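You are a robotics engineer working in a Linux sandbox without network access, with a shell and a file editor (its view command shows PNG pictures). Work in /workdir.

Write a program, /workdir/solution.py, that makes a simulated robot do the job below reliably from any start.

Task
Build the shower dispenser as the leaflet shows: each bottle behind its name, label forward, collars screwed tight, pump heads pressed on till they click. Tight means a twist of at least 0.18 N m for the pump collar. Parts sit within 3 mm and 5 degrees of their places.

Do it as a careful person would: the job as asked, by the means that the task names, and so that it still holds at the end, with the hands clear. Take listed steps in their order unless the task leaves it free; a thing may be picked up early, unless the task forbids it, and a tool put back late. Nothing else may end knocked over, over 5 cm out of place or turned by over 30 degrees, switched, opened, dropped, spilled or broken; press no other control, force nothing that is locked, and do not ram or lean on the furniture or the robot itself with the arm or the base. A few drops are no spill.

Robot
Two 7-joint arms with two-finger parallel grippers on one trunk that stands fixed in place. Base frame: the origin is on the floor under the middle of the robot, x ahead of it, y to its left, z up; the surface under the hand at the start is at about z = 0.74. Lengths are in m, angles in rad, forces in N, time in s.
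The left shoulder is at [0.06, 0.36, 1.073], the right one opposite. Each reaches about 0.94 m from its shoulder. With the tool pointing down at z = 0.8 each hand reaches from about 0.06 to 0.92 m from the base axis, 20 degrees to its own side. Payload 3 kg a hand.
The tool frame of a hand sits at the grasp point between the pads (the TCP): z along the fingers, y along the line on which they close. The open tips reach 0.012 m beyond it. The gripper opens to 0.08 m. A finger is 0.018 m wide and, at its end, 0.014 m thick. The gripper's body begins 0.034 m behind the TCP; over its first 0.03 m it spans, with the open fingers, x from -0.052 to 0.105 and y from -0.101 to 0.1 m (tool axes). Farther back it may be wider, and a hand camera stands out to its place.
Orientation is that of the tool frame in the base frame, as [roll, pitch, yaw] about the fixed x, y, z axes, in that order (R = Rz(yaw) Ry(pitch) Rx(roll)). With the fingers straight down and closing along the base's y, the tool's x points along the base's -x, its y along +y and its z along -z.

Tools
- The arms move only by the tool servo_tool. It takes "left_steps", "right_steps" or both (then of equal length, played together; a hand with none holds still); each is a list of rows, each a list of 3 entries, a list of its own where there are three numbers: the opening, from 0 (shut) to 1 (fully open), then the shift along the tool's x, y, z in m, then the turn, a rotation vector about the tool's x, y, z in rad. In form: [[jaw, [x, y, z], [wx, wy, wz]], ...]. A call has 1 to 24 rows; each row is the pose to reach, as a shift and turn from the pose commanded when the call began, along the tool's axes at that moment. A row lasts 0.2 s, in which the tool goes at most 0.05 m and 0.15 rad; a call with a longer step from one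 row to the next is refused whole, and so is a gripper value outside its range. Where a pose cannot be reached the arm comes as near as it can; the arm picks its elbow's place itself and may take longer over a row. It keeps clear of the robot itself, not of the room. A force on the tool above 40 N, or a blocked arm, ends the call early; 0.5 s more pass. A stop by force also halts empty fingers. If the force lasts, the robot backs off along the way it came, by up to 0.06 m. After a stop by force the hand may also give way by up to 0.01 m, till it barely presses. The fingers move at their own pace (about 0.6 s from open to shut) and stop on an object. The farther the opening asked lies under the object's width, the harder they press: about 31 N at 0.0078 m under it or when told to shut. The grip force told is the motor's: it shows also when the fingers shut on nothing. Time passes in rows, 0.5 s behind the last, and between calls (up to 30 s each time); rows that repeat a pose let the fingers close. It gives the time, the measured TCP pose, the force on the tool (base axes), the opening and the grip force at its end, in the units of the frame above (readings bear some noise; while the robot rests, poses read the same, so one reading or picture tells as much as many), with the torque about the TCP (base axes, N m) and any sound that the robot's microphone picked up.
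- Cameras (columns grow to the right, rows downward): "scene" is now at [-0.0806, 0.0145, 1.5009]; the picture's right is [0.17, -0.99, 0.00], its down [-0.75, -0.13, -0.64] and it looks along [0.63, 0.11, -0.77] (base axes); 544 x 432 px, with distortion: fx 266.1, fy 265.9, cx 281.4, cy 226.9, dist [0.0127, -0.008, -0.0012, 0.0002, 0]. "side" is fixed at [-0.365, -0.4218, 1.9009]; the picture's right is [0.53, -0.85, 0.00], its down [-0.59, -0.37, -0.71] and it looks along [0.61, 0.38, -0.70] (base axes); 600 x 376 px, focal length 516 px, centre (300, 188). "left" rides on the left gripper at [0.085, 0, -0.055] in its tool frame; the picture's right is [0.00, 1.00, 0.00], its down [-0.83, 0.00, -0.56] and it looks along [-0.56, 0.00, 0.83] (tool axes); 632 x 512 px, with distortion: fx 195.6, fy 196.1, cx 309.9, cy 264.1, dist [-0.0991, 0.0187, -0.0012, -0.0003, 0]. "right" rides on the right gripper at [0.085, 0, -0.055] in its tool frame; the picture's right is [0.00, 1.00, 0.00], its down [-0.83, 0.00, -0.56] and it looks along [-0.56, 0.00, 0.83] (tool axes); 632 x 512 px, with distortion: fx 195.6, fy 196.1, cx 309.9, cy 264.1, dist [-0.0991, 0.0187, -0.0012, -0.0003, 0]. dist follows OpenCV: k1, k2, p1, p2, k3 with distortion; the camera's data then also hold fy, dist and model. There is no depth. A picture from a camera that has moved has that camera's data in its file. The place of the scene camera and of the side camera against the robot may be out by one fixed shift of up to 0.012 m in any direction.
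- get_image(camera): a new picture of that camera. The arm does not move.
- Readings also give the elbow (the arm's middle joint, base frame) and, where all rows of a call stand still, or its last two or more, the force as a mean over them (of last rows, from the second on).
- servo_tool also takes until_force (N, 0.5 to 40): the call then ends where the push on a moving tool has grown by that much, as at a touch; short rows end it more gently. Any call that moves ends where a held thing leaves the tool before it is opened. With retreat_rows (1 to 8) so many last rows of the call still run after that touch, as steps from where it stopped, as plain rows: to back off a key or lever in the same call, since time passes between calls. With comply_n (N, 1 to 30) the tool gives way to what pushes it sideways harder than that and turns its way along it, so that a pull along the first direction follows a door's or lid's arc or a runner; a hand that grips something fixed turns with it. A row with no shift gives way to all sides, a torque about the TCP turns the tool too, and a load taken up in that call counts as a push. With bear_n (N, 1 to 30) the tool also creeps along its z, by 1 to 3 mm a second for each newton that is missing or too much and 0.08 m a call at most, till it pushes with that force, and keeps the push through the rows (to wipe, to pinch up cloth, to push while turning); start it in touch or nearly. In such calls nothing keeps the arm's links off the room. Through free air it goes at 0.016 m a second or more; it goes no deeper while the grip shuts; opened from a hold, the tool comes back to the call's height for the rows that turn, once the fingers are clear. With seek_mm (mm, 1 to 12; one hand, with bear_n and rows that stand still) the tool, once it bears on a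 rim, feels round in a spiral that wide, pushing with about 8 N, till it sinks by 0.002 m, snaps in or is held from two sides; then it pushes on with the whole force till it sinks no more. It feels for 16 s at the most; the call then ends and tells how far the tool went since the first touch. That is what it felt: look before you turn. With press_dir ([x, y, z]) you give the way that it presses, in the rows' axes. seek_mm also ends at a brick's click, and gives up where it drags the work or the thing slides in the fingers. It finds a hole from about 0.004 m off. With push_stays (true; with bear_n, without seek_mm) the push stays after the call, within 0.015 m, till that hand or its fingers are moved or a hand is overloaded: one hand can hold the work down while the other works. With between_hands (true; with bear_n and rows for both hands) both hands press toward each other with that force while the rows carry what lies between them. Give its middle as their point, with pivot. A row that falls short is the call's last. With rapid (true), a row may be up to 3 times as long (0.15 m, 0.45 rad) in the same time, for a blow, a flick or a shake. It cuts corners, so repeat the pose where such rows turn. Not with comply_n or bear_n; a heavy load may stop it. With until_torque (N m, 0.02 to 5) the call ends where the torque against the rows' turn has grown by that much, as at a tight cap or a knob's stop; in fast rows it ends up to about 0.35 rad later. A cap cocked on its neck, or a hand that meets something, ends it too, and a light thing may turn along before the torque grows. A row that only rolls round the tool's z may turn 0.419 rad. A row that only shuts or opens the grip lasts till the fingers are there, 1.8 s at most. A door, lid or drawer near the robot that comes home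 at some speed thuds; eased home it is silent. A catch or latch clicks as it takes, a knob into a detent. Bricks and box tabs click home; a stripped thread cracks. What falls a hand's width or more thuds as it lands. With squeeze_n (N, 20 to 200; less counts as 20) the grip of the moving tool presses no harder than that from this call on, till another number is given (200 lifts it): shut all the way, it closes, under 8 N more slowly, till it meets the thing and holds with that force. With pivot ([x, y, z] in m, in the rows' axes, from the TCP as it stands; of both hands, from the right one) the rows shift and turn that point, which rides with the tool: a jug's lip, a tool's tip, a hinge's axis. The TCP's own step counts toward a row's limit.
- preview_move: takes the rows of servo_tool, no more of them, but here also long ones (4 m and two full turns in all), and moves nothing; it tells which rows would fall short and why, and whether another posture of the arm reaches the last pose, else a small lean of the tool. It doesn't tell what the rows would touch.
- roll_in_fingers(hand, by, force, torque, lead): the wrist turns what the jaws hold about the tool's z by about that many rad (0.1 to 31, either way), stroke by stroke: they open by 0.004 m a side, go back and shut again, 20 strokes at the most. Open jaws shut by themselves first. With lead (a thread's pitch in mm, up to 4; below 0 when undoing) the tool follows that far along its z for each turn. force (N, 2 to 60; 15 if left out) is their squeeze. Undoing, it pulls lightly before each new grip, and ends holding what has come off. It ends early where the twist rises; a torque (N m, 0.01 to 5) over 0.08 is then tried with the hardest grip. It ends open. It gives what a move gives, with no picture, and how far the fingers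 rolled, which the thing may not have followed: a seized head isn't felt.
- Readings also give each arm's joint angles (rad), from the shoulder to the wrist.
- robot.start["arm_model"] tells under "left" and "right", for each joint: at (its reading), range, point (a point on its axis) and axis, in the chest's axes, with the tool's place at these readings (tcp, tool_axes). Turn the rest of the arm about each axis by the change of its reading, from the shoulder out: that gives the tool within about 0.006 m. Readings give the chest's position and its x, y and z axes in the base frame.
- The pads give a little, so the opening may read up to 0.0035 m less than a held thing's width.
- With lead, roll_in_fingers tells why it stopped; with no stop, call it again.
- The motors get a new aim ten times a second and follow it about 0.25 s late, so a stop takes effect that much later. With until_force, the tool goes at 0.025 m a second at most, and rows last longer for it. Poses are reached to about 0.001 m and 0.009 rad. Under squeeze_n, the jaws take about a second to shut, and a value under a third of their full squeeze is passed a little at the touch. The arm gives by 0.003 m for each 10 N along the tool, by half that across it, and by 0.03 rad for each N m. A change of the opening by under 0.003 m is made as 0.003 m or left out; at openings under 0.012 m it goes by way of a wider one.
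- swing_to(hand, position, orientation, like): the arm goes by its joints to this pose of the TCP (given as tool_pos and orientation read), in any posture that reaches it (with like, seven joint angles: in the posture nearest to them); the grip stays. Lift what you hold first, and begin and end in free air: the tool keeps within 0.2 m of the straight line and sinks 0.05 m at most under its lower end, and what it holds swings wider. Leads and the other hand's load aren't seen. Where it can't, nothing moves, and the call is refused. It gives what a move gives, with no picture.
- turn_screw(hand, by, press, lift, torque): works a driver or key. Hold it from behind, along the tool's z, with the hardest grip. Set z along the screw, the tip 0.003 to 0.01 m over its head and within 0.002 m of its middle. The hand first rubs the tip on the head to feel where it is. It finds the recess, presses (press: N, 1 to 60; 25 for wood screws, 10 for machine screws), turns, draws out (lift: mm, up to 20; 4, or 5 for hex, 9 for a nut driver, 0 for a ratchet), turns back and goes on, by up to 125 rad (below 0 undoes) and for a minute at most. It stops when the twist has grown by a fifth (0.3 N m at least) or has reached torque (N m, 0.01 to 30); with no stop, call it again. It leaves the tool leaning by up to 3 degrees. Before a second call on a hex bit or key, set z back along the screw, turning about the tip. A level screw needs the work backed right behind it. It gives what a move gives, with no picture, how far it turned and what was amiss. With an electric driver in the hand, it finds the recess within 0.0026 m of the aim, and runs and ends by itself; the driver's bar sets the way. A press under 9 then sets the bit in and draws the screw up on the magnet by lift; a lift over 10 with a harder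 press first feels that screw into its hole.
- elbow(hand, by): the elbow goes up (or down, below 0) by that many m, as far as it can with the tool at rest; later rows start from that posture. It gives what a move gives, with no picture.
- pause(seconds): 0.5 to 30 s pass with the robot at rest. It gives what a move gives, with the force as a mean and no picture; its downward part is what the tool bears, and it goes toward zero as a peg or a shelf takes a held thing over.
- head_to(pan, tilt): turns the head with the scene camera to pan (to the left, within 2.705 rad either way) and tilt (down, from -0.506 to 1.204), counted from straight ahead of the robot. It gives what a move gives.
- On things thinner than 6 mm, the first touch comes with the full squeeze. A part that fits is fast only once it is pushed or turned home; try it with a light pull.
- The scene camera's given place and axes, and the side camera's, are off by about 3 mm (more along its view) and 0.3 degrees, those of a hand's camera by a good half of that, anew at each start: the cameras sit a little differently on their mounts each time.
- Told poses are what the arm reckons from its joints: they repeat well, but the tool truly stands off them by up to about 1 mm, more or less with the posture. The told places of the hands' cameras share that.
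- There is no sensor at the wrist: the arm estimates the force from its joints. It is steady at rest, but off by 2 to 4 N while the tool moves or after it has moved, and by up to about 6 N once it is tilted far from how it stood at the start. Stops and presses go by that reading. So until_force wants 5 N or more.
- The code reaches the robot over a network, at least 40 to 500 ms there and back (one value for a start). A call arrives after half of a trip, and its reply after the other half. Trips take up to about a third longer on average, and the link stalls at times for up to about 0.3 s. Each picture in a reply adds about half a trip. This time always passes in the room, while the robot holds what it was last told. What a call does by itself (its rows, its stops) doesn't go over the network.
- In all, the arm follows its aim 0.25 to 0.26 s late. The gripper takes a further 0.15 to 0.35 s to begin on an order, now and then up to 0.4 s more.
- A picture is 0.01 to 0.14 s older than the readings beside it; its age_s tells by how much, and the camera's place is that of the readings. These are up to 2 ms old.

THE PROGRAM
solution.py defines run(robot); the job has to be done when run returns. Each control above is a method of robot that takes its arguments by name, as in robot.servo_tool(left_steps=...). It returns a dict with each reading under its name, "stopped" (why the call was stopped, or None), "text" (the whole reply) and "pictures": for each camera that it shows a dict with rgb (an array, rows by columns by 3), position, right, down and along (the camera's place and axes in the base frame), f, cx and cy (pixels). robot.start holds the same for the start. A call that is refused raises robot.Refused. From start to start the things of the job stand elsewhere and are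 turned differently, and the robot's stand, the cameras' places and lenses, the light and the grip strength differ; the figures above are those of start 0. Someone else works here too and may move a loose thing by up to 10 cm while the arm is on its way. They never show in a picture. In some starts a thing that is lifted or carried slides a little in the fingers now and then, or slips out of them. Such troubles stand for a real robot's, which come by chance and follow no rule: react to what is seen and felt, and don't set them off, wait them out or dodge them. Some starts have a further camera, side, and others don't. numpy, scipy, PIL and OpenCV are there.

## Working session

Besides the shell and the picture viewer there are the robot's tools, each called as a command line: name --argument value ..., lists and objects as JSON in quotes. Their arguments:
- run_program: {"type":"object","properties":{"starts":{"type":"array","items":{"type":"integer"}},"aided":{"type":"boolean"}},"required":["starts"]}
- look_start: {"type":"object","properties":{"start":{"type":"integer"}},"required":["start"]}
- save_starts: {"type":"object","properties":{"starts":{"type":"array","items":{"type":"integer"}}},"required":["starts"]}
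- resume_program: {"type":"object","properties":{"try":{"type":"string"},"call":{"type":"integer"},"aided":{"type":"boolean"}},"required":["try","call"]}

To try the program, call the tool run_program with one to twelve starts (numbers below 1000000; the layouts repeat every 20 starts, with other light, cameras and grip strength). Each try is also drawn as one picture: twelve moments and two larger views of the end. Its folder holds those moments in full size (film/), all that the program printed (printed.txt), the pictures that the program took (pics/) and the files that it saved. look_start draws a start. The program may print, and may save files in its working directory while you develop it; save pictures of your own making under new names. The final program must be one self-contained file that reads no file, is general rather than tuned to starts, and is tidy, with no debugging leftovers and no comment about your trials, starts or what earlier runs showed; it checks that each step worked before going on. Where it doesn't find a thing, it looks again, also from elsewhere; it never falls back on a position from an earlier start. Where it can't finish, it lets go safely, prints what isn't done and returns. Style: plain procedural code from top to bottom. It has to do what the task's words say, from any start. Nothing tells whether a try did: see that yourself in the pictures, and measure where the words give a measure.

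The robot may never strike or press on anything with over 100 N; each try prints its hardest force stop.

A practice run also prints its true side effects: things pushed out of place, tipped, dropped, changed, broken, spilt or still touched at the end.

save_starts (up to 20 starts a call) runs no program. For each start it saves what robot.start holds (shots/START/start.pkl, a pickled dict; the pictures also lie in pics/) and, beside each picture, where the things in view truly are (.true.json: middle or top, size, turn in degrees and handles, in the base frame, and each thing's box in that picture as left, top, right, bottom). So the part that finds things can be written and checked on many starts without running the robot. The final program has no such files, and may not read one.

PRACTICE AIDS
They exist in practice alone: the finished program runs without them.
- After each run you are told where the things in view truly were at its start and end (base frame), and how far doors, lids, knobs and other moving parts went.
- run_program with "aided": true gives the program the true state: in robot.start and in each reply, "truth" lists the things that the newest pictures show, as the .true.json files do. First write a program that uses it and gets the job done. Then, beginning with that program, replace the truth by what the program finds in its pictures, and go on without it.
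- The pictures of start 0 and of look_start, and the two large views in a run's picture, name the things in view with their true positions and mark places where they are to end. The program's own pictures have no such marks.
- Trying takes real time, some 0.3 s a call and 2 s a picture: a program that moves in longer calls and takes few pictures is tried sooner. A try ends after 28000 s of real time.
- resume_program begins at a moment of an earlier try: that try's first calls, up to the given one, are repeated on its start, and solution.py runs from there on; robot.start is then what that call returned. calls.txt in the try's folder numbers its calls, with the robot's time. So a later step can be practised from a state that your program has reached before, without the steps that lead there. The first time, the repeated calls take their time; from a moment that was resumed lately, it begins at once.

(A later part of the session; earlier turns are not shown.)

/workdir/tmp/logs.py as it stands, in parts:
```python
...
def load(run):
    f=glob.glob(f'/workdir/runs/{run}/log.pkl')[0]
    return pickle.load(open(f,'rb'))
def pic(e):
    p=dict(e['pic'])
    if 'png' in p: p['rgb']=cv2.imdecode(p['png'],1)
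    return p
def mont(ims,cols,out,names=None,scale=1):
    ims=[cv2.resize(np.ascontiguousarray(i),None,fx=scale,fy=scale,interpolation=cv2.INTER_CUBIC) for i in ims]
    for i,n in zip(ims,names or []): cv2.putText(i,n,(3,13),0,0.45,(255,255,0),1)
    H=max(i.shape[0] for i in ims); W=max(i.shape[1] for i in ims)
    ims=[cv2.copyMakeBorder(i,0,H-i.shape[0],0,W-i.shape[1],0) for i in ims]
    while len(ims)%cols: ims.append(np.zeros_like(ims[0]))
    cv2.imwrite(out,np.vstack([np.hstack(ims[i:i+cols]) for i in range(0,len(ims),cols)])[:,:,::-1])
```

View /workdir/tmp/a.png

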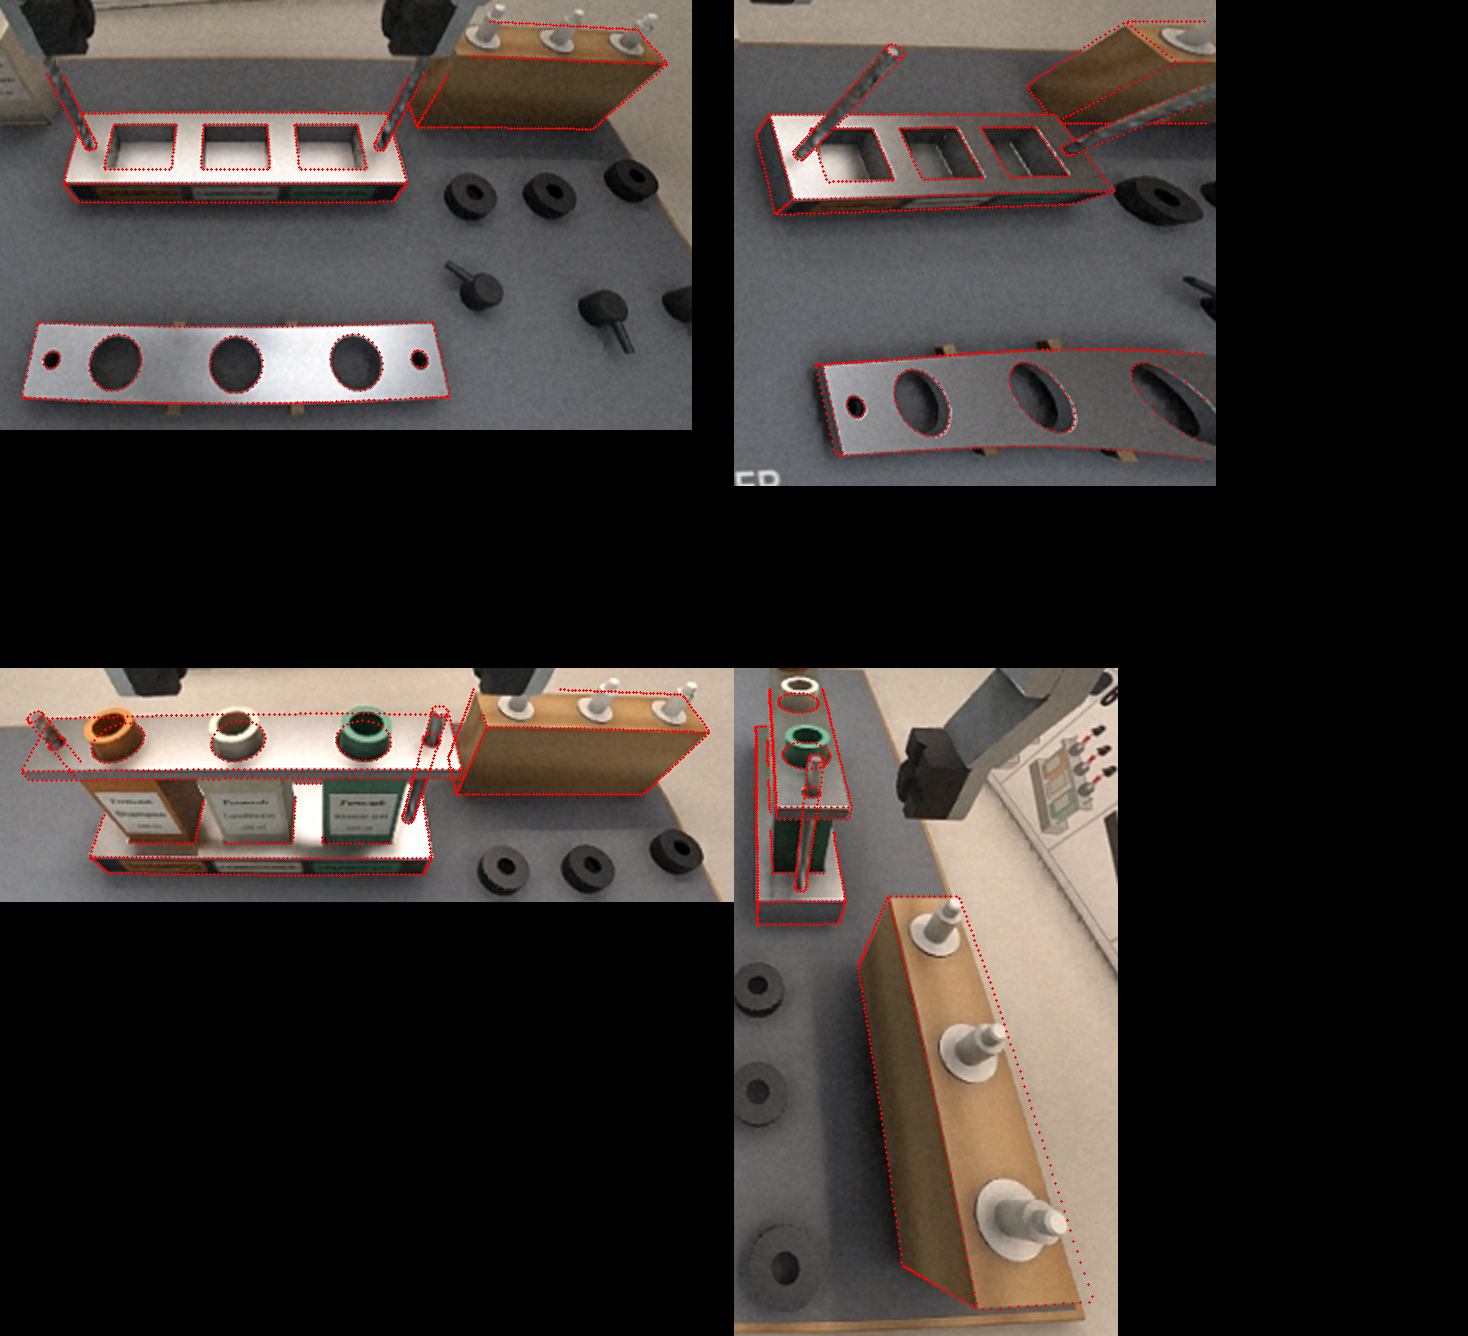

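```bash
cd /workdir; ls; ls src tmp runs | head -120; cat src/aided1.py
```

```text
pics
runs
shots
solution.py
src
start0
tmp
runs:
002_start10
003_start0
004_start0
005_start0
006_start0
007_start0
008_start0
009_start0
010_start0
011_start1
011_start10
011_start18
011_start2
011_start3
011_start4
011_start5
011_start9
012_start21
012_start22
012_start23
012_start25
012_start26
012_start27
013_start28
013_start29
013_start30
013_start31
013_start32
013_start33
013_start34
013_start35
013_start37
013_start38
013_start40
013_start44

src:
aided1.py
v0.py

tmp:
a.png
b.png
base.py
c.png
cam.py
dump.py
logs.py
m0.png
m12.png
mont.py
mount.py
o1.py
sum.py
t1.py
t2.py
t3.py
t4.py
up.py
vis.py
import numpy as np, cv2, pickle, time
from scipy.spatial.transform import Rotation
np.set_printoptions(precision=4,suppress=True,linewidth=200)
DEG=np.pi/180
HANDS=('left','right'); SIDE={'left':1,'right':-1}
DOWN=np.diag([-1.,1.,-1.,1.])
S={}; LOG=[]
class Trouble(Exception): pass
def shift(x=0,y=0,z=0):
    T=np.eye(4); T[:3,3]=x,y,z; return T
def spin(x=0,y=0,z=0):
    T=np.eye(4); T[:3,:3]=Rotation.from_rotvec([x,y,z]).as_matrix(); return T
inv=np.linalg.inv
def apply(T,P): return P@T[:3,:3].T+T[:3,3]
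def wrap(a): return (a+np.pi)%(2*np.pi)-np.pi
def yaw_of(T): return np.arctan2(T[1,0],T[0,0])
def hand_pose(p,yaw,tilt=0): return shift(*p)@spin(z=yaw)@spin(y=tilt)@DOWN
def shoulder(h): return np.array([0.06,0.36*SIDE[h],1.073])
def mid_yaw(h,p):
    d=p-shoulder(h); return np.arctan2(d[1],d[0])-SIDE[h]*45*DEG
def split(h,T):
    z=T[:3,2]; ax=np.cross([0,0,-1.],z); s=np.linalg.norm(ax)
    lean=ax*np.arctan2(s,-z[2])/max(s,1e-12)
    yaw=yaw_of(spin(*-lean)@T@DOWN); m=mid_yaw(h,T[:3,3]); yaw=m+wrap(yaw-m)
    return np.r_[T[:3,3],yaw,(spin(z=-yaw)[:3,:3]@lean)[:2]]
def join(v): return shift(*v[:3])@spin(z=v[3])@spin(v[4],v[5])@DOWN
def stretch(h,T):
    z=T[:3,2]; d=T[:3,3]-0.207*z-shoulder(h); a=d@z
    return np.hypot(np.sqrt(d@d-a*a)-0.088,a)
def reading(h,k): return S['r'][h+'_'+k]
def measured(h):
    T=shift(*reading(h,'tool_pos')); T[:3,:3]=Rotation.from_euler('xyz',reading(h,'orientation')).as_matrix(); return T
def say(*a): print('%.0f'%S['r']['time'],*a,file=S['f']); S['f'].flush()
def servo(h,poses,jaw=None,**kw):
    if jaw is not None: S['jaw'][h]=jaw
    A=inv(S['aim'][h]); rows=[]
    for T in poses:
        D=A@T; rows.append([float(S['jaw'][h]/0.08),D[:3,3].tolist(),Rotation.from_matrix(D[:3,:3]).as_rotvec().tolist()])
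    r=S['r']=S['robot'].servo_tool(**{h+'_steps':rows},**kw)
    LOG.append(dict(call=h,kw=kw,goal=poses[-1],r={k:v for k,v in r.items() if k not in('truth','pictures')}))
    S['aim'][h]=poses[-1]
    extra={k:v for k,v in r.items() if k not in ('stopped','text','time','truth','pictures','stops so far') and not k.startswith(('left','right','chest','head ','stopped'))}
    if extra: say('   extra',extra)
    if r['stopped']:
        if 'as much as was asked' not in r['stopped']: say('   STOP',r['stopped']); S['first']=1
        M=measured(h)
        full=[inv(A)]+list(poses); best=None
        for a,b in zip(full,full[1:]):
            va,vb=split(h,a),split(h,b); d=(vb-va)*[1,1,1,.05,.05,.05]; e=(split(h,M)-va)*[1,1,1,.05,.05,.05]
            f=np.clip(e@d/max(d@d,1e-12),0,1); c=np.linalg.norm(e-f*d)
            if best is None or c<best[0]: best=(c,join(va+f*(vb-va)))
        S['aim'][h]=best[1]
    return r['stopped']
def move(h,T,jaw=None,step=0.048,**kw):
    a,b=split(h,S['aim'][h]),split(h,T); d=b-a
    roll=0.4 if np.abs(d[[0,1,2,4,5]]).max()<1e-6 else 0.14
    n=int(max(np.linalg.norm(d[:3])/step,(abs(d[3])+np.hypot(*d[4:]))/roll))+1
    path=[join(a+d*(i+1)/n) for i in range(n)]
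    for i in range(0,n,24):
        st=servo(h,path[i:i+24],jaw,**kw)
        if st: return st
def free(h,T,jaw=None,**kw):
    st=move(h,T,jaw,**kw)
    if st: raise Trouble(st)
def travel(h,T,z,jaw=None):
    A=S['aim'][h]; z=max(z,T[2,3])
    if A[2,3]<z-0.002: free(h,shift(z=z-A[2,3])@A)
    free(h,shift(z=z-T[2,3])@T,jaw)
    if T[2,3]<z: free(h,T)
def grip(h,w,**kw): return servo(h,[S['aim'][h]],w,**kw)
def rest(h,t=0.5):
    S['r']=S['robot'].pause(seconds=t); LOG.append(dict(call=h,pause=t,r={k:v for k,v in S['r'].items() if k not in('truth','pictures')}))
def look(h,tag):
    rest(h,0.7)
    r=S['robot'].get_image(camera=h); S['truth']=r['truth']
    p=dict(r['pictures'][h]); p['png']=cv2.imencode('.png',p.pop('rgb'))[1]
    LOG.append(dict(tag=tag,hand=h,pic=p,T=measured(h),aim=S['aim'][h],opening=reading(h,'opening'),truth=r['truth'],time=S['r']['time']))
def block(x0,x1,y0,y1,z0,z1,s):
    g=np.stack(np.meshgrid(*[np.linspace(a,b,int((b-a)/s)+2) for a,b in((x0,x1),(y0,y1),(z0,z1))],indexing='ij'),-1)
    m=np.ones(g.shape[:3],bool); m[1:-1,1:-1,:-1]=False
    return g[m]
BODY=np.vstack([block(-.024,.024,-.104,.104,-.1,-.034,.01),block(-.033,.033,-.035,.035,-.115,-.08,.012),block(-.045,.045,-.045,.045,-.2,-.115,.02),block(-.053,-.03,-.017,.017,-.086,-.044,.012),block(.06,.113,-.015,.015,-.087,-.05,.01)])
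def hand_points(w):
    P=[BODY]
    for z in np.linspace(0.012,-0.034,10):
        f=block(-.01,.01,w/2,w/2+0.014+0.012*(0.012-z)/0.046,z,z,.005)
        P+=[f,f*[1,-1,1]]
    return np.vstack(P)
KIND={'bottle':dict(w=0.026,open=0.05,tip=0.097,hang=0.0,prisms=[(0,.019,.023,0,.0945),(0,0,0,.013,.116)]),
 'bar':dict(w=0.04,open=0.064,tip=-0.005,prisms=[(0,.02,.118,0,.008)]),
 'pump':dict(w=0.011,open=0.035,tip=0.079,prisms=[(0,0,0,.0125,.078),(0,0,0,.006,.104)]),
 'collar':dict(w=0.033,open=0.05,tip=0.002,prisms=[(0,0,0,.017,.014)]),
 'head':dict(w=0.0204,open=0.037,tip=0.002,prisms=[(0,0,0,.0103,.018),(-.014,.011,0,.003,.017)])}
def prisms(skip=None):
    K=S['kit']; out=[(K,0,.031,.118,0,.028),(K@shift(0,.105),0,0,0,.004,.131),(K@shift(0,-.105),0,0,0,.004,.131),(K@shift(.06,-.24),0,.02,.085,0,.08),(K@shift(.42,0),0,.2,.6,0,.3)]
    for t in S['things']:
        if t is not skip: out+=[(t['T'],)+p for p in KIND[t['kind']]['prisms']]
    return out
def gap(P,obs):
    g=0.03; c=P.mean(0)
    for T,x,a,b,r,top in obs:
        if T[2,3]+top<P[:,2].min()-g or np.hypot(*(T[:2,3]-c[:2]))>0.17+a+b: continue
        Q=(P-T[:3,3])@T[:3,:3]
        d=np.hypot(np.maximum(np.abs(Q[:,0]-x)-a,0),np.maximum(np.abs(Q[:,1])-b,0))-r
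        g=min(g,np.maximum(d,3*(Q[:,2]-top)).min())
    return g
def grasp(kind,yaw,tilt):
    z=KIND[kind]['tip']+0.007*np.cos(tilt)+0.009*abs(np.sin(tilt))
    return hand_pose((0,0,z),yaw,tilt)@shift(z=-0.005)
def pose_cost(h,T,w,obs,lift):
    s=max(stretch(h,T),stretch(h,shift(z=lift)@T)); off=abs(split(h,T)[3]-mid_yaw(h,T[:3,3]))
    if s>0.707 or off>138*DEG: return np.inf
    g=gap(apply(T,hand_points(w)),obs)
    if g<0.002: return np.inf
    d=T[:2,3]-shoulder(h)[:2]; r=np.linalg.norm(d); q7=SIDE[h]*(split(h,T)[3]-np.arctan2(d[1],d[0]))
    el=0.36+np.clip(r-0.46,0,0.32)*SIDE[h]*d[1]/r+max(0,0.02-0.038*q7)*d[0]/r-max(0.35,SIDE[h]*S['kit'][1,3]+0.415)
    if el>0.03: return np.inf
    return max(0,s-0.69)*150+max(0,off-110*DEG)*4+max(0,0.012-g)*400+0.2*abs(q7+0.4)+max(0,el)*150
def carry_z(t): return S['kit'][2,3]+{'bottle':.146,'bar':.146,'pump':.156,'collar':.178,'head':.178}[t['kind']]
def plan(t,goal):
    k=t['kind']; obs=prisms(t); best=(np.inf,)
    yaws={'bar':[90,-90],'head':[0,180,20,-20,160,200]}.get(k,range(0,360,10))
    for h in HANDS:
        if (inv(S['kit'])@t['T'])[1,3]*SIDE[h]<-0.1: continue
        for tilt in (0,-10,10,-20,20,-30,30,40,-40):
            if abs(tilt)/10>best[0]: break
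            G=[grasp(k,y*DEG,tilt*DEG) for y in yaws]
            a=np.array([pose_cost(h,t['T']@g,KIND[k]['open'],obs,carry_z(t)-t['T'][2,3]) for g in G])
            if not np.isfinite(a).any(): continue
            b=np.array([pose_cost(h,goal@g,KIND[k]['w']+0.012,obs,carry_z(t)-goal[2,3]) for g in G])
            if k=='head': a[2:]+=1.5
            for i in range(len(G)):
                for j in (range(len(G)) if k in('pump','collar') else [i]):
                    c=a[i]+b[j]+abs(tilt)/10+0.3*abs(wrap(yaw_of(t['T']@G[i])-yaw_of(goal@G[j])))
                    if c<best[0]: best=(c,h,G[i],G[j],tilt,yaws[i],yaws[j])
    return best
NAME={'bottle':'bottle','bar':'locking bar','pump':'dispenser pump','collar':'pump collar','head':'pump head'}
def truth_T(e,kind):
    T=shift(e['centre'][0],e['centre'][1],e['foot_top_z'][0])@spin(z=(e['yaw']+90)*DEG)
    return T@shift(0.0085) if kind=='head' else T
def truth_of(t,near):
    c=[e for e in S['truth'] if e['name']==t['name']]
    c=[e for e in c if all(o is t or o['name']!=t['name'] or np.linalg.norm(truth_T(e,t['kind'])[:3,3]-o['T'][:3,3])>0.012 for o in S['things'])]
    return min(c,key=lambda e:np.linalg.norm(truth_T(e,t['kind'])[:3,3]-near[:3,3])) if c else None
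def brief(e): return e and (e['centre'],e['yaw'],e['tilt'],e['foot_top_z'])
def park(h):
    travel(h,S['kit']@hand_pose((-0.15,0.28*SIDE[h],0.3),0),1.0)
def use(h):
    if S.get('busy') not in(None,h): park(S['busy'])
    S['busy']=h
def inhand(t,h,G,tag):
    look(h,tag); E=measured(h)@inv(G); e=truth_of(t,E)
    if e is None: say(tag,'not in view'); return
    T=truth_T(e,t['kind']); d=E[:3,:3].T@(T[:3,3]-E[:3,3]); dy=wrap(yaw_of(T)-yaw_of(E))/DEG
    bad=np.abs(d).max()>0.0017 or e['tilt']>1 or (t['kind'] in('bottle','bar','head') and abs(dy)>2)
    say('SLID' if bad else 'ok',tag,'d',d*1000,'yaw %.0f'%dy,'tilt',e['tilt'],'open',reading(h,'opening'))
def transfer(t,goal):
    k=t['kind']; K=KIND[k]
    for attempt in range(4):
        t0=time.process_time(); c,h,G,G2,*info=plan(t,goal); say('PLAN',t['name'],h,'%.1f'%c,info,'cpu %.1f'%(time.process_time()-t0))
        use(h)
        P=t['T']@G
        travel(h,shift(z=0.05)@P,0.945,K['open'])
        look(h,k+' hover'); e=truth_of(t,t['T'])
        if e is None:
            free(h,shift(z=0.15)@P); look(h,k+' search'); e=truth_of(t,t['T'])
        T=truth_T(e,k)
        if e['tilt']>3: raise Trouble('lying %s'%(e,))
        if np.linalg.norm(T[:3,3]-t['T'][:3,3])>0.004:
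            say('MOVED',t['name'],t['T'][:3,3],brief(e)); t['T']=T; continue
        if move(h,P,until_force=8): say('TOUCH on the way to grasp')
        look(h,k+' around'); e=truth_of(t,t['T'])
        if e is None or np.linalg.norm(truth_T(e,k)[:3,3]-t['T'][:3,3])>0.004:
            say('MOVED late',t['name'],brief(e)); free(h,shift(z=0.1)@P); look(h,k+' search'); t['T']=truth_T(truth_of(t,t['T']),k); continue
        grip(h,0); say('grip',reading(h,'opening'),reading(h,'grip_force'))
        try:
            free(h,shift(z=carry_z(t)-t['T'][2,3])@P)
            inhand(t,h,G,k+' lifted')
            Q=goal@G2
            free(h,shift(z=carry_z(t)-goal[2,3])@Q)
            inhand(t,h,G,k+' above')
            d={'bottle':.03,'bar':.036,'pump':.084,'collar':.035,'head':.016}[k]
            free(h,shift(z=d)@Q)
            inhand(t,h,G,k+' near'); say('   err',(measured(h)-S['aim'][h])[:3,3]*1000)
        except Trouble as x:
            say('LOST',t['name'],reading(h,'tool_pos'),reading(h,'opening'),x)
            S['robot'].pause(seconds=1); look(h,k+' lost'); say('   now',brief(truth_of(t,measured(h))))
            grip(h,K['open']); travel(h,S['kit']@hand_pose((-0.1,0.1*SIDE[h],0.22),0),0.97); look(h,k+' search'); e=truth_of(t,measured(h)); say('   now',brief(e))
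            if e is None or e['tilt']>3: raise Trouble('lying')
            t['T']=truth_T(e,k); continue
        st=move(h,shift(z=-0.006)@Q,until_force=8)
        say('down',bool(st),'dz %.1f'%((measured(h)-Q)[2,3]*1000),reading(h,'contact_force'))
        if k=='head':
            move(h,shift(z=-0.016)@Q,step=0.002,until_force=20)
            say('pressed',S['r'].get('heard'),'dz %.1f'%((measured(h)-Q)[2,3]*1000),reading(h,'contact_force'))
        look(h,k+' set')
        grip(h,K['w']+0.012)
        free(h,shift(z=0.05)@S['aim'][h]); look(h,k+' left'); e=truth_of(t,goal); say('   at',brief(e),'goal',goal[:3,3])
        t['T']=goal
        return
    raise Trouble('attempts')
def screw(t):
    obs=prisms(t); best=None
    for h in HANDS:
        m=mid_yaw(h,t['T'][:3,3]); ys=m+np.arange(-120,121,5)*DEG
        ok=[np.isfinite(pose_cost(h,hand_pose(t['T'][:3,3]+[0,0,0.014],y),0.042,obs,0.05)) and gap(apply(hand_pose(t['T'][:3,3]+[0,0,0.014],y),hand_points(0.042)),obs)>0.0035 for y in ys]
        i=0
        while i<len(ys):
            j=i
            while j<len(ys) and ok[j]: j+=1
            if j>i:
                sc=ys[j-1]-ys[i]+(0.5 if h==S['busy'] else 0)-max(0,stretch(h,hand_pose(t['T'][:3,3],0))-0.69)*100
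                if best is None or sc>best[0]: best=(sc,h,ys[i],ys[j-1])
            i=j+1
    _,h,lo,hi=best; say('SCREW',h,lo/DEG,hi/DEG); use(h)
    p=t['T'][:3,3]+[0,0,0.022]
    travel(h,hand_pose(p+[0,0,0.04],hi),0.945,0.046); look(h,'screw hover')
    if move(h,hand_pose(p,hi),until_force=8): say('TOUCH before screw')
    total=0; hi=min(hi,lo+200*DEG)
    while total<1100*DEG:
        z=-min((total+(hi-lo)/2)/(2*np.pi)*0.003,0.006)
        free(h,hand_pose(p+[0,0,z+0.001],hi),0.042)
        grip(h,0,squeeze_n=30)
        free(h,hand_pose(p+[0,0,z],hi))
        free(h,hand_pose(p+[0,0,z],lo))
        total+=hi-lo; a=reading(h,'wrist_torque')[2]; g=reading(h,'grip_force'); F=reading(h,'contact_force')
        if total>600*DEG:
            rest(h,0.5); a1=reading(h,'wrist_torque')[2]; rest(h,1); a2=reading(h,'wrist_torque')[2]
            grip(h,0.042,squeeze_n=200); rest(h,1); b=reading(h,'wrist_torque')[2]; rest(h,1); b2=reading(h,'wrist_torque')[2]
            look(h,'screwing')
            say('  stroke %.0f'%(total/DEG),a,a1,a2,'open',b,b2,F,g,brief(truth_of(t,t['T'])))
            if total>820*DEG: break
        else: grip(h,0.042); say('  stroke %.0f'%(total/DEG),a,F,g)
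    free(h,shift(z=0.05)@S['aim'][h]); look(h,'screwed'); say('   at',brief(truth_of(t,t['T'])))
def job(robot):
    T=robot.start['truth']; S['truth']=T
    C=[t for t in T if t['name']=='locking bar'][0]['centre']; K=S['kit']=shift(C[0]+0.14,C[1],0.752)
    park('right'); S['busy']='left'
    free('left',K@hand_pose((-0.08,0,0.2),0)); look('left','survey')
    T=S['truth']
    for p,y in(((-0.03,0.24,0.2),0),((0,0.24,0.2),-90),((0,0.22,0.2),-160)): free('left',K@hand_pose(p,y*DEG)); look('left','survey b')
    S['truth']=T
    S['things']=[dict(kind=k,name=e['name'],T=truth_T(e,k)) for k,n in NAME.items() for e in S['truth'] if n in e['name']]
    say('things',len(S['things']))
    for y,n in((-.068,'gel'),(0,'cond'),(.068,'sham')):
        transfer([t for t in S['things'] if n in t['name']][0],K@shift(0,y,.007))
    transfer([t for t in S['things'] if t['kind']=='bar'][0],K@shift(0,0,.102))
    use('right')
    for p,y in(((-0.06,-0.05,0.21),0),((-0.05,-0.2,0.18),0),((-0.03,-0.2,0.19),90)): travel('right',K@hand_pose(p,y*DEG),0.96,0.08); look('right','survey s')
    for k,z in(('pump',.047),('collar',.114),('head',.143)):
        ts=sorted([t for t in S['things'] if t['kind']==k],key=lambda t:-t['T'][1,3])
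        for y in (.068,0,-.068):
            t=min(ts,key=lambda t:plan(t,K@shift(0,y,z))[0]); ts=[o for o in ts if o is not t]
            if len(plan(t,K@shift(0,y,z)))==1: say('NO PLAN',k,y); continue
            transfer(t,K@shift(0,y,z))
            if k=='collar': screw(t)
    travel(S['busy'],K@hand_pose((-0.08,0,0.22),0),0.97,0.08); look(S['busy'],'final')
    park(S['busy'])
def run(robot):
    S.update(robot=robot,r=robot.start,jaw=dict(left=0.08,right=0.08),f=open('log.txt','w'))
    S['aim']={h:measured(h) for h in HANDS}
    try: job(robot); print('done')
    except Exception as x:
        import traceback; traceback.print_exc(file=S['f']); print('failed',str(x)[:80]); S['f'].flush()
    pickle.dump(LOG,open('log.pkl','wb'))
```

```bash
cd /workdir; cat src/v0.py; echo ------; cat tmp/vis.py; echo ------; cat tmp/logs.py; echo -----; cat tmp/t4.py
```

```text
import cv2
import numpy as np
from scipy.spatial.transform import Rotation

DEG = np.pi / 180
inv = np.linalg.inv
norm = np.linalg.norm


def shift(x=0.0, y=0.0, z=0.0):
    T = np.eye(4)
    T[:3, 3] = x, y, z
    return T


def spin(x=0.0, y=0.0, z=0.0):
    T = np.eye(4)
    T[:3, :3] = Rotation.from_rotvec([x, y, z]).as_matrix()
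    return T


def twist(d):
    return shift(*d[:3]) @ spin(*d[3:])


def untwist(T):
    return np.r_[T[:3, 3], Rotation.from_matrix(T[:3, :3]).as_rotvec()]


def apply(T, P):
    return P @ T[:3, :3].T + T[:3, 3]


def box(x, y, z0, z1, at=np.eye(4)):
    return False, at @ shift(z=(z0 + z1) / 2), np.array([x / 2, y / 2, (z1 - z0) / 2])


def rod(d, z0, z1, at=np.eye(4)):
    return True, at @ shift(z=(z0 + z1) / 2), np.array([d / 2, d / 2, (z1 - z0) / 2])


def line_points(a, b, step):
    a, b = np.array(a, float), np.array(b, float)
    n = max(1, round(norm(b - a) / step))
    return np.c_[a + np.outer((np.arange(n) + 0.5) / n, b - a), np.tile((b - a) / norm(b - a), (n, 1))]


def outline(solid, eye, step):
    """Points and tangents on the edges and silhouette of a solid seen from eye."""
    round_, T, (a, b, c) = solid
    levels = (c, -c) if c else (0,)
    if round_:
        t = np.linspace(0, 2 * np.pi, max(12, int(2 * np.pi * a / step)), endpoint=False)
        parts = [np.c_[a * np.cos(t), a * np.sin(t), 0 * t + z, -np.sin(t), np.cos(t), 0 * t] for z in levels]
        e = apply(inv(T), eye)
        side = np.arccos(min(1, a / max(np.hypot(e[0], e[1]), 1e-9)))
        corners = [(a * np.cos(t), a * np.sin(t)) for t in np.arctan2(e[1], e[0]) + np.array([side, -side])]
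    else:
        corners = [(a, b), (-a, b), (-a, -b), (a, -b)]
        parts = [line_points((*corners[i - 1], z), (*corners[i], z), step) for i in range(4) for z in levels]
    if c:
        parts += [line_points((x, y, -c), (x, y, c), step) for x, y in corners]
    E = np.vstack(parts)
    return np.c_[apply(T, E[:, :3]), E[:, 3:] @ T[:3, :3].T]


def hidden(P, eye, solids, grow):
    """Which points have one of the solids between them and the eye."""
    out = np.zeros(len(P), bool)
    for round_, T, half in solids:
        half = half + grow
        p = (P - T[:3, 3]) @ T[:3, :3]
        d = (eye - T[:3, 3]) @ T[:3, :3] - p + 1e-12
        t0, t1 = (-half - p) / d, (half - p) / d
        enter, leave = np.minimum(t0, t1).max(1), np.maximum(t0, t1).min(1)
        if round_:
            a, b = (d[:, :2] ** 2).sum(1), (p[:, :2] * d[:, :2]).sum(1)
            root = np.sqrt(np.maximum(b * b - a * ((p[:, :2] ** 2).sum(1) - half[0] ** 2), 0))
            enter, leave = np.maximum(enter, (-b - root) / a), np.minimum(leave, (-b + root) / a)
        out |= np.maximum(enter, 0) < np.minimum(leave, 1)
    return out


def pixels(view, C):
    """Pixel positions of points given in the camera's axes."""
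    k1, k2, p1, p2, k3 = view['dist']
    z = np.maximum(C[..., 2], 1e-3)
    x, y = np.clip(C[..., 0] / z, -5, 5), np.clip(C[..., 1] / z, -5, 5)
    r = x * x + y * y
    g = 1 + r * (k1 + r * (k2 + r * k3))
    return np.stack([x * g + 2 * p1 * x * y + p2 * (r + 2 * x * x),
                     y * g + 2 * p2 * x * y + p1 * (r + 2 * y * y)], -1) * view['focal'] + view['centre']


def sample(image, uv):
    uv = uv.astype(np.float32)
    return cv2.remap(image, uv[..., 0], uv[..., 1], cv2.INTER_LINEAR, borderMode=cv2.BORDER_REPLICATE)


def edge_matches(view, C, tangents, reach):
    """Across each model edge point: the picture's edges nearby (offset in px, strength),
    and how the point's offset changes as it moves in the camera's axes."""
    uv = pixels(view, C)
    J = np.stack([pixels(view, C + 1e-5 * e) - uv for e in np.eye(3)], -1) / 1e-5
    along = np.einsum('nij,nj->ni', J, tangents)
    along /= norm(along, axis=1, keepdims=True) + 1e-9
    across = along[:, ::-1] * [1, -1]
    s = np.arange(-reach - 1.5, reach + 1.6, 0.5)
    profile = sum(sample(view['smooth'], uv[:, None] + across[:, None] * s[:, None] + k * along[:, None])
                  for k in (-1, 0, 1)) / 3
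    slope = norm(profile[:, 2:] - profile[:, :-2], axis=2)
    a, b, c = slope[:, :-2], slope[:, 1:-1], slope[:, 2:]
    offset = s[2:-2] + 0.25 * (a - c) / np.minimum(a - 2 * b + c, -1e-6)
    contrast = b / (profile[:, 2:-2].mean(2) + 40)
    strength = np.where((b > a) & (b >= c), contrast ** 2 / (contrast ** 2 + 0.06 ** 2), 0)
    return np.einsum('ni,nij->nj', across, J), np.where(strength > 0, offset, 0), strength


def settle(J, offset, strength, stiffness, lag, spreads):
    """Robust least squares step that lays edge points on picture edges, held by a prior."""
    d = np.zeros(J.shape[1])
    for spread in spreads:
        w = strength * np.exp(-0.5 * ((offset - (J @ d)[:, None]) / spread) ** 2)
        total = w.sum(1)
        A = J * (total / (total + 0.15))[:, None]
        d = np.linalg.solve(A.T @ J + np.diag(stiffness), A.T @ ((w * offset).sum(1) / (total + 1e-9)) - stiffness * lag)
    return d, w.max(1)
------
import sys; sys.path[:0]=['/workdir/src','/workdir/tmp']
from v0 import *
from logs import *
np.set_printoptions(precision=2,suppress=True,linewidth=200)
def mkview(e):
    p=pic(e); T=np.eye(4); T[:3,:3]=np.array([p['right'],p['down'],p['along']]).T; T[:3,3]=p['position']
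    U,_,V=np.linalg.svd(T[:3,:3]); T[:3,:3]=U@V
    return dict(rgb=p['rgb'],smooth=cv2.GaussianBlur(p['rgb'].astype(np.float32),(0,0),0.7),told=T,tool=e['T'],hand=e['hand'],opening=e['opening'],dist=p['dist'],focal=np.array([p['f'],p['fy']]),centre=np.array([p['cx'],p['cy']]),tag=e['tag'],truth=e['truth'])
a=np.arcsin(0.5628); M0=shift(.085,0,-.055); M0[:3,:3]=np.array([[0,1,0],[-np.cos(a),0,-np.sin(a)],[-np.sin(a),0,np.cos(a)]]).T
def moved(solids,T): return [(r,T@F,h) for r,F,h in solids]
SL=(-.068,0,.068)
KIT=dict(solids=[box(.062,.236,0,.028),box(.04,.17,0,.08,shift(.06,-.24))]+[rod(.008,.028,.131,shift(0,y)) for y in(-.105,.105)],
 marks=[box(.0395,.0475,.028,.028,shift(0,y)) for y in SL])
BAR=dict(solids=[box(.04,.236,0,.008)],marks=[rod(.0293,.008,.008,shift(0,y)) for y in SL]+[rod(.0095,.008,.008,shift(0,y)) for y in(-.105,.105)])
def fingers(v):
    w=v['opening']/2
    return moved([box(.022,.016,-.011,.011,shift(0,s*(w+.007))) for s in(1,-1)]+[box(.024,.03,-.04,-.008,shift(0,s*(w+.016))) for s in(1,-1)]+[box(.05,.21,-.1,-.03)],v['tool'])
def visible(shape,T,v,cam,others,step):
    eye=cam[:3,3]; own=moved(shape['solids'],T)
    E=np.vstack([outline(s,eye,step) for s in own+moved(shape['marks'],T)])
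    E=E[~hidden(E[:,:3],eye,own,-0.0002)]
    E=E[~hidden(E[:,:3],eye,others+fingers(v),0.0005)]
    C=apply(inv(cam),E[:,:3]); uv=pixels(v,C); m=(uv>4).all(1)&(uv<[627,507]).all(1)&(C[:,2]>0.01)
    return E[m,:3],C[m],E[m,3:]@cam[:3,:3]
def draw(v,Cs,crop=None,scale=3,col=(255,0,0)):
    uv=pixels(v,np.vstack(Cs)); 
    if crop is None: crop=np.r_[np.maximum(uv.min(0)-12,0),np.minimum(uv.max(0)+12,[632,512])].astype(int)
    x0,y0,x1,y1=crop; im=cv2.resize(v['rgb'][y0:y1,x0:x1],None,fx=scale,fy=scale,interpolation=cv2.INTER_CUBIC)
    for p in (uv-[x0,y0]+0.5)*scale-0.5: cv2.circle(im,(int(round(p[0])),int(round(p[1]))),1,col,-1)
    return im[::-1,::-1]
def kit_true(L):
    C=[t for e in L if 'pic' in e for t in e['truth'] if t['name']=='locking bar'][0]['centre']; return shift(C[0]+.14,C[1],.752)
------
import pickle,cv2,numpy as np,glob
def load(run):
    f=glob.glob(f'/workdir/runs/{run}/log.pkl')[0]
    return pickle.load(open(f,'rb'))
def pic(e):
    p=dict(e['pic'])
    if 'png' in p: p['rgb']=cv2.imdecode(p['png'],1)
    return p
def mont(ims,cols,out,names=None,scale=1):
    ims=[cv2.resize(np.ascontiguousarray(i),None,fx=scale,fy=scale,interpolation=cv2.INTER_CUBIC) for i in ims]
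    for i,n in zip(ims,names or []): cv2.putText(i,n,(3,13),0,0.45,(255,255,0),1)
    H=max(i.shape[0] for i in ims); W=max(i.shape[1] for i in ims)
    ims=[cv2.copyMakeBorder(i,0,H-i.shape[0],0,W-i.shape[1],0) for i in ims]
    while len(ims)%cols: ims.append(np.zeros_like(ims[0]))
    cv2.imwrite(out,np.vstack([np.hstack(ims[i:i+cols]) for i in range(0,len(ims),cols)])[:,:,::-1])
-----
from vis import *
# per view PnP on caddy + bar + rack, against the true kit
for s in (28,31,33,35):
    L=load(f'013_start{s}'); K=kit_true(L); ims=[]
    for e in [e for e in L if e.get('tag','').startswith('survey')]:
        v=mkview(e); cam=v['told'].copy(); lag=np.zeros(6)
        items=[(KIT,K)]+([(BAR,K@shift(-.14,0,.008))] if v['hand']=='left' else [(BAR,K@shift(0,0,.102))])
        oth=[] if v['hand']=='left' else moved([box(.038,.046,.007,.1015,shift(0,y)) for y in SL],K)
        for reach,sp in((8,(4,3,2)),(5,(2,1.5,1)),(3,(1,.7,.5)),(2,(.6,.5,.5))):
            R=[visible(sh,T,v,cam,oth,0.003) for sh,T in items]; C=np.vstack([r[1] for r in R]); tg=np.vstack([r[2] for r in R])
            g,off,st=edge_matches(v,C,tg,reach)
            d,w=settle(-np.c_[g,np.cross(C,g)],off,st,1/np.array([.003]*3+[.006]*3)**2,lag,sp)
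            cam=cam@twist(d); lag+=d
        print(s,v['hand'],v['tag'],lag*1000,'support %.2f'%w.mean(),len(w),'| mount',untwist(inv(M0)@inv(v['tool'])@cam)*1000)
        if s==33: ims.append(draw(v,[visible(sh,T,v,cam,oth,0.003)[1] for sh,T in items],scale=2))
    if ims: mont([ims[i] for i in(0,1,4,6)],2,'/workdir/tmp/a.png')
```

```bash
cd /workdir/tmp; cat > t5.py <<'E'
from vis import *
L=load('013_start33')
P=[e for e in L if 'pic' in e]
print([e['tag'] for e in P])
ims=[pic(e)['rgb'][::-1,::-1] for e in P if e['tag'].startswith('survey')]
mont(ims[:6],3,'a.png')
for t in P[0]['truth']: print(t)
print({k:v for k,v in P[0]['pic'].items() if k!='png'})
E
python t5.py
```

```text
['survey', 'survey b', 'survey b', 'survey b', 'bottle hover', 'bottle around', 'bottle lifted', 'bottle above', 'bottle near', 'bottle set', 'bottle left', 'bottle hover', 'bottle around', 'bottle lifted', 'bottle above', 'bottle near', 'bottle set', 'bottle left', 'bottle hover', 'bottle around', 'bottle lifted', 'bottle above', 'bottle near', 'bottle set', 'bottle left', 'bar hover', 'bar around', 'bar lifted', 'bar above', 'bar near', 'bar set', 'bar left', 'survey s', 'survey s', 'survey s', 'pump hover', 'pump around', 'pump lifted', 'pump above', 'pump near', 'pump set', 'pump left', 'pump hover', 'pump around', 'pump lifted', 'pump above', 'pump near', 'pump set', 'pump left', 'pump hover', 'pump around', 'pump lifted', 'pump above', 'pump near', 'pump set', 'pump left', 'collar hover', 'collar around', 'collar lifted', 'collar above', 'collar near', 'collar set', 'collar left', 'screw hover', 'screwing', 'screwing', 'screwing', 'screwed', 'collar hover', 'collar around', 'collar lifted', 'collar above', 'collar near', 'collar set', 'collar left', 'screw hover', 'screwing', 'screwing',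 'screwing', 'screwed', 'collar hover', 'collar around', 'collar lifted', 'collar above', 'collar near', 'collar set', 'collar left', 'screw hover', 'screwing', 'screwing', 'screwing', 'screwed', 'head hover', 'head around', 'head lifted', 'head above', 'head near', 'head set', 'head left', 'head hover', 'head around', 'head lifted', 'head above', 'head near', 'head set', 'head left', 'head hover', 'head around', 'head lifted', 'head above', 'head near', 'head set', 'head left', 'final']
{'name': 'locking bar', 'centre': [0.57, 0.05, 0.764], 'size': [0.236, 0.04, 0.008], 'yaw': -90.0, 'tilt': 0, 'foot_top_z': [0.76, 0.768]}
{'name': 'square shampoo bottle', 'centre': [0.67, 0.3, 0.81], 'size': [0.046, 0.038, 0.116], 'yaw': -90.0, 'tilt': 0, 'foot_top_z': [0.752, 0.868]}
{'name': 'dispenser pump', 'centre': [0.77, -0.13, 0.808], 'size': [0.025, 0.025, 0.104], 'yaw': -90.0, 'tilt': 0, 'foot_top_z': [0.756, 0.86]}
{'name': 'square conditioner bottle', 'centre': [0.77, 0.23, 0.81], 'size': [0.046, 0.038, 0.116], 'yaw': -90.0, 'tilt': 0, 'foot_top_z': [0.752, 0.868]}
{'name': 'dispenser pump', 'centre': [0.77, -0.19, 0.808], 'size': [0.025, 0.025, 0.104], 'yaw': -90.0, 'tilt': 0, 'foot_top_z': [0.756, 0.86]}
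{'name': 'square shower gel bottle', 'centre': [0.758, 0.331, 0.81], 'size': [0.046, 0.038, 0.116], 'yaw': 162.0, 'tilt': 0, 'foot_top_z': [0.752, 0.868]}
{'name': 'dispenser pump', 'centre': [0.77, -0.25, 0.808], 'size': [0.025, 0.025, 0.104], 'yaw': -90.0, 'tilt': 0, 'foot_top_z': [0.756, 0.86]}
{'name': 'pump collar', 'centre': [0.68, -0.125, 0.759], 'size': [0.034, 0.034, 0.014], 'yaw': -90.0, 'tilt': 0, 'foot_top_z': [0.752, 0.766]}
{'name': 'pump head', 'centre': [0.615, -0.102, 0.761], 'size': [0.021, 0.038, 0.018], 'yaw': 139.0, 'tilt': 0, 'foot_top_z': [0.752, 0.77]}
{'name': 'pump collar', 'centre': [0.68, -0.191, 0.759], 'size': [0.034, 0.034, 0.014], 'yaw': -90.0, 'tilt': 0, 'foot_top_z': [0.752, 0.766]}
{'name': 'pump head', 'centre': [0.586, -0.191, 0.761], 'size': [0.021, 0.038, 0.018], 'yaw': -90.0, 'tilt': 0, 'foot_top_z': [0.752, 0.77]}
{'name': 'pump collar', 'centre': [0.693, -0.272, 0.759], 'size': [0.034, 0.034, 0.014], 'yaw': -60.0, 'tilt': 0, 'foot_top_z': [0.752, 0.766]}
{'name': 'pump head', 'centre': [0.586, -0.257, 0.761], 'size': [0.021, 0.038, 0.018], 'yaw': -90.0, 'tilt': 0, 'foot_top_z': [0.752, 0.77]}
{'name': 'dispenser caddy', 'centre': [0.71, 0.05, 0.817], 'size': [0.236, 0.062, 0.131], 'yaw': -90.0, 'tilt': 0, 'foot_top_z': [0.752, 0.883]}
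{'name': 'grey work board', 'centre': [0.68, 0.05, 0.786], 'size': [0.7, 0.32, 0.092], 'yaw': -90.0, 'tilt': 0, 'foot_top_z': [0.74, 0.832]}
{'name': 'letter flap of flat 8', 'centre': [0.542, -0.546, 1.04], 'handles': [[0.542, -0.545, 1.034]], 'moves': 'turns', 'axis': [-1.0, 0.0, 0.0], 'pivot': [0.675, -0.546, 1.054], 'now': -0.0, 'shut_open': [0.0, 80.0]}
{'position': array([0.55, 0.05, 1.01]), 'right': array([-0.,  1.,  0.]), 'down': array([0.83, 0.  , 0.56]), 'along': array([ 0.56,  0.  , -0.83]), 'f': 195.6, 'cx': 309.9, 'cy': 264.1, 'fy': 196.1, 'dist': array([-0.1 ,  0.02, -0.  , -0.  ,  0.  ]), 'model': 'radial', 'age_s': 0.1}
```

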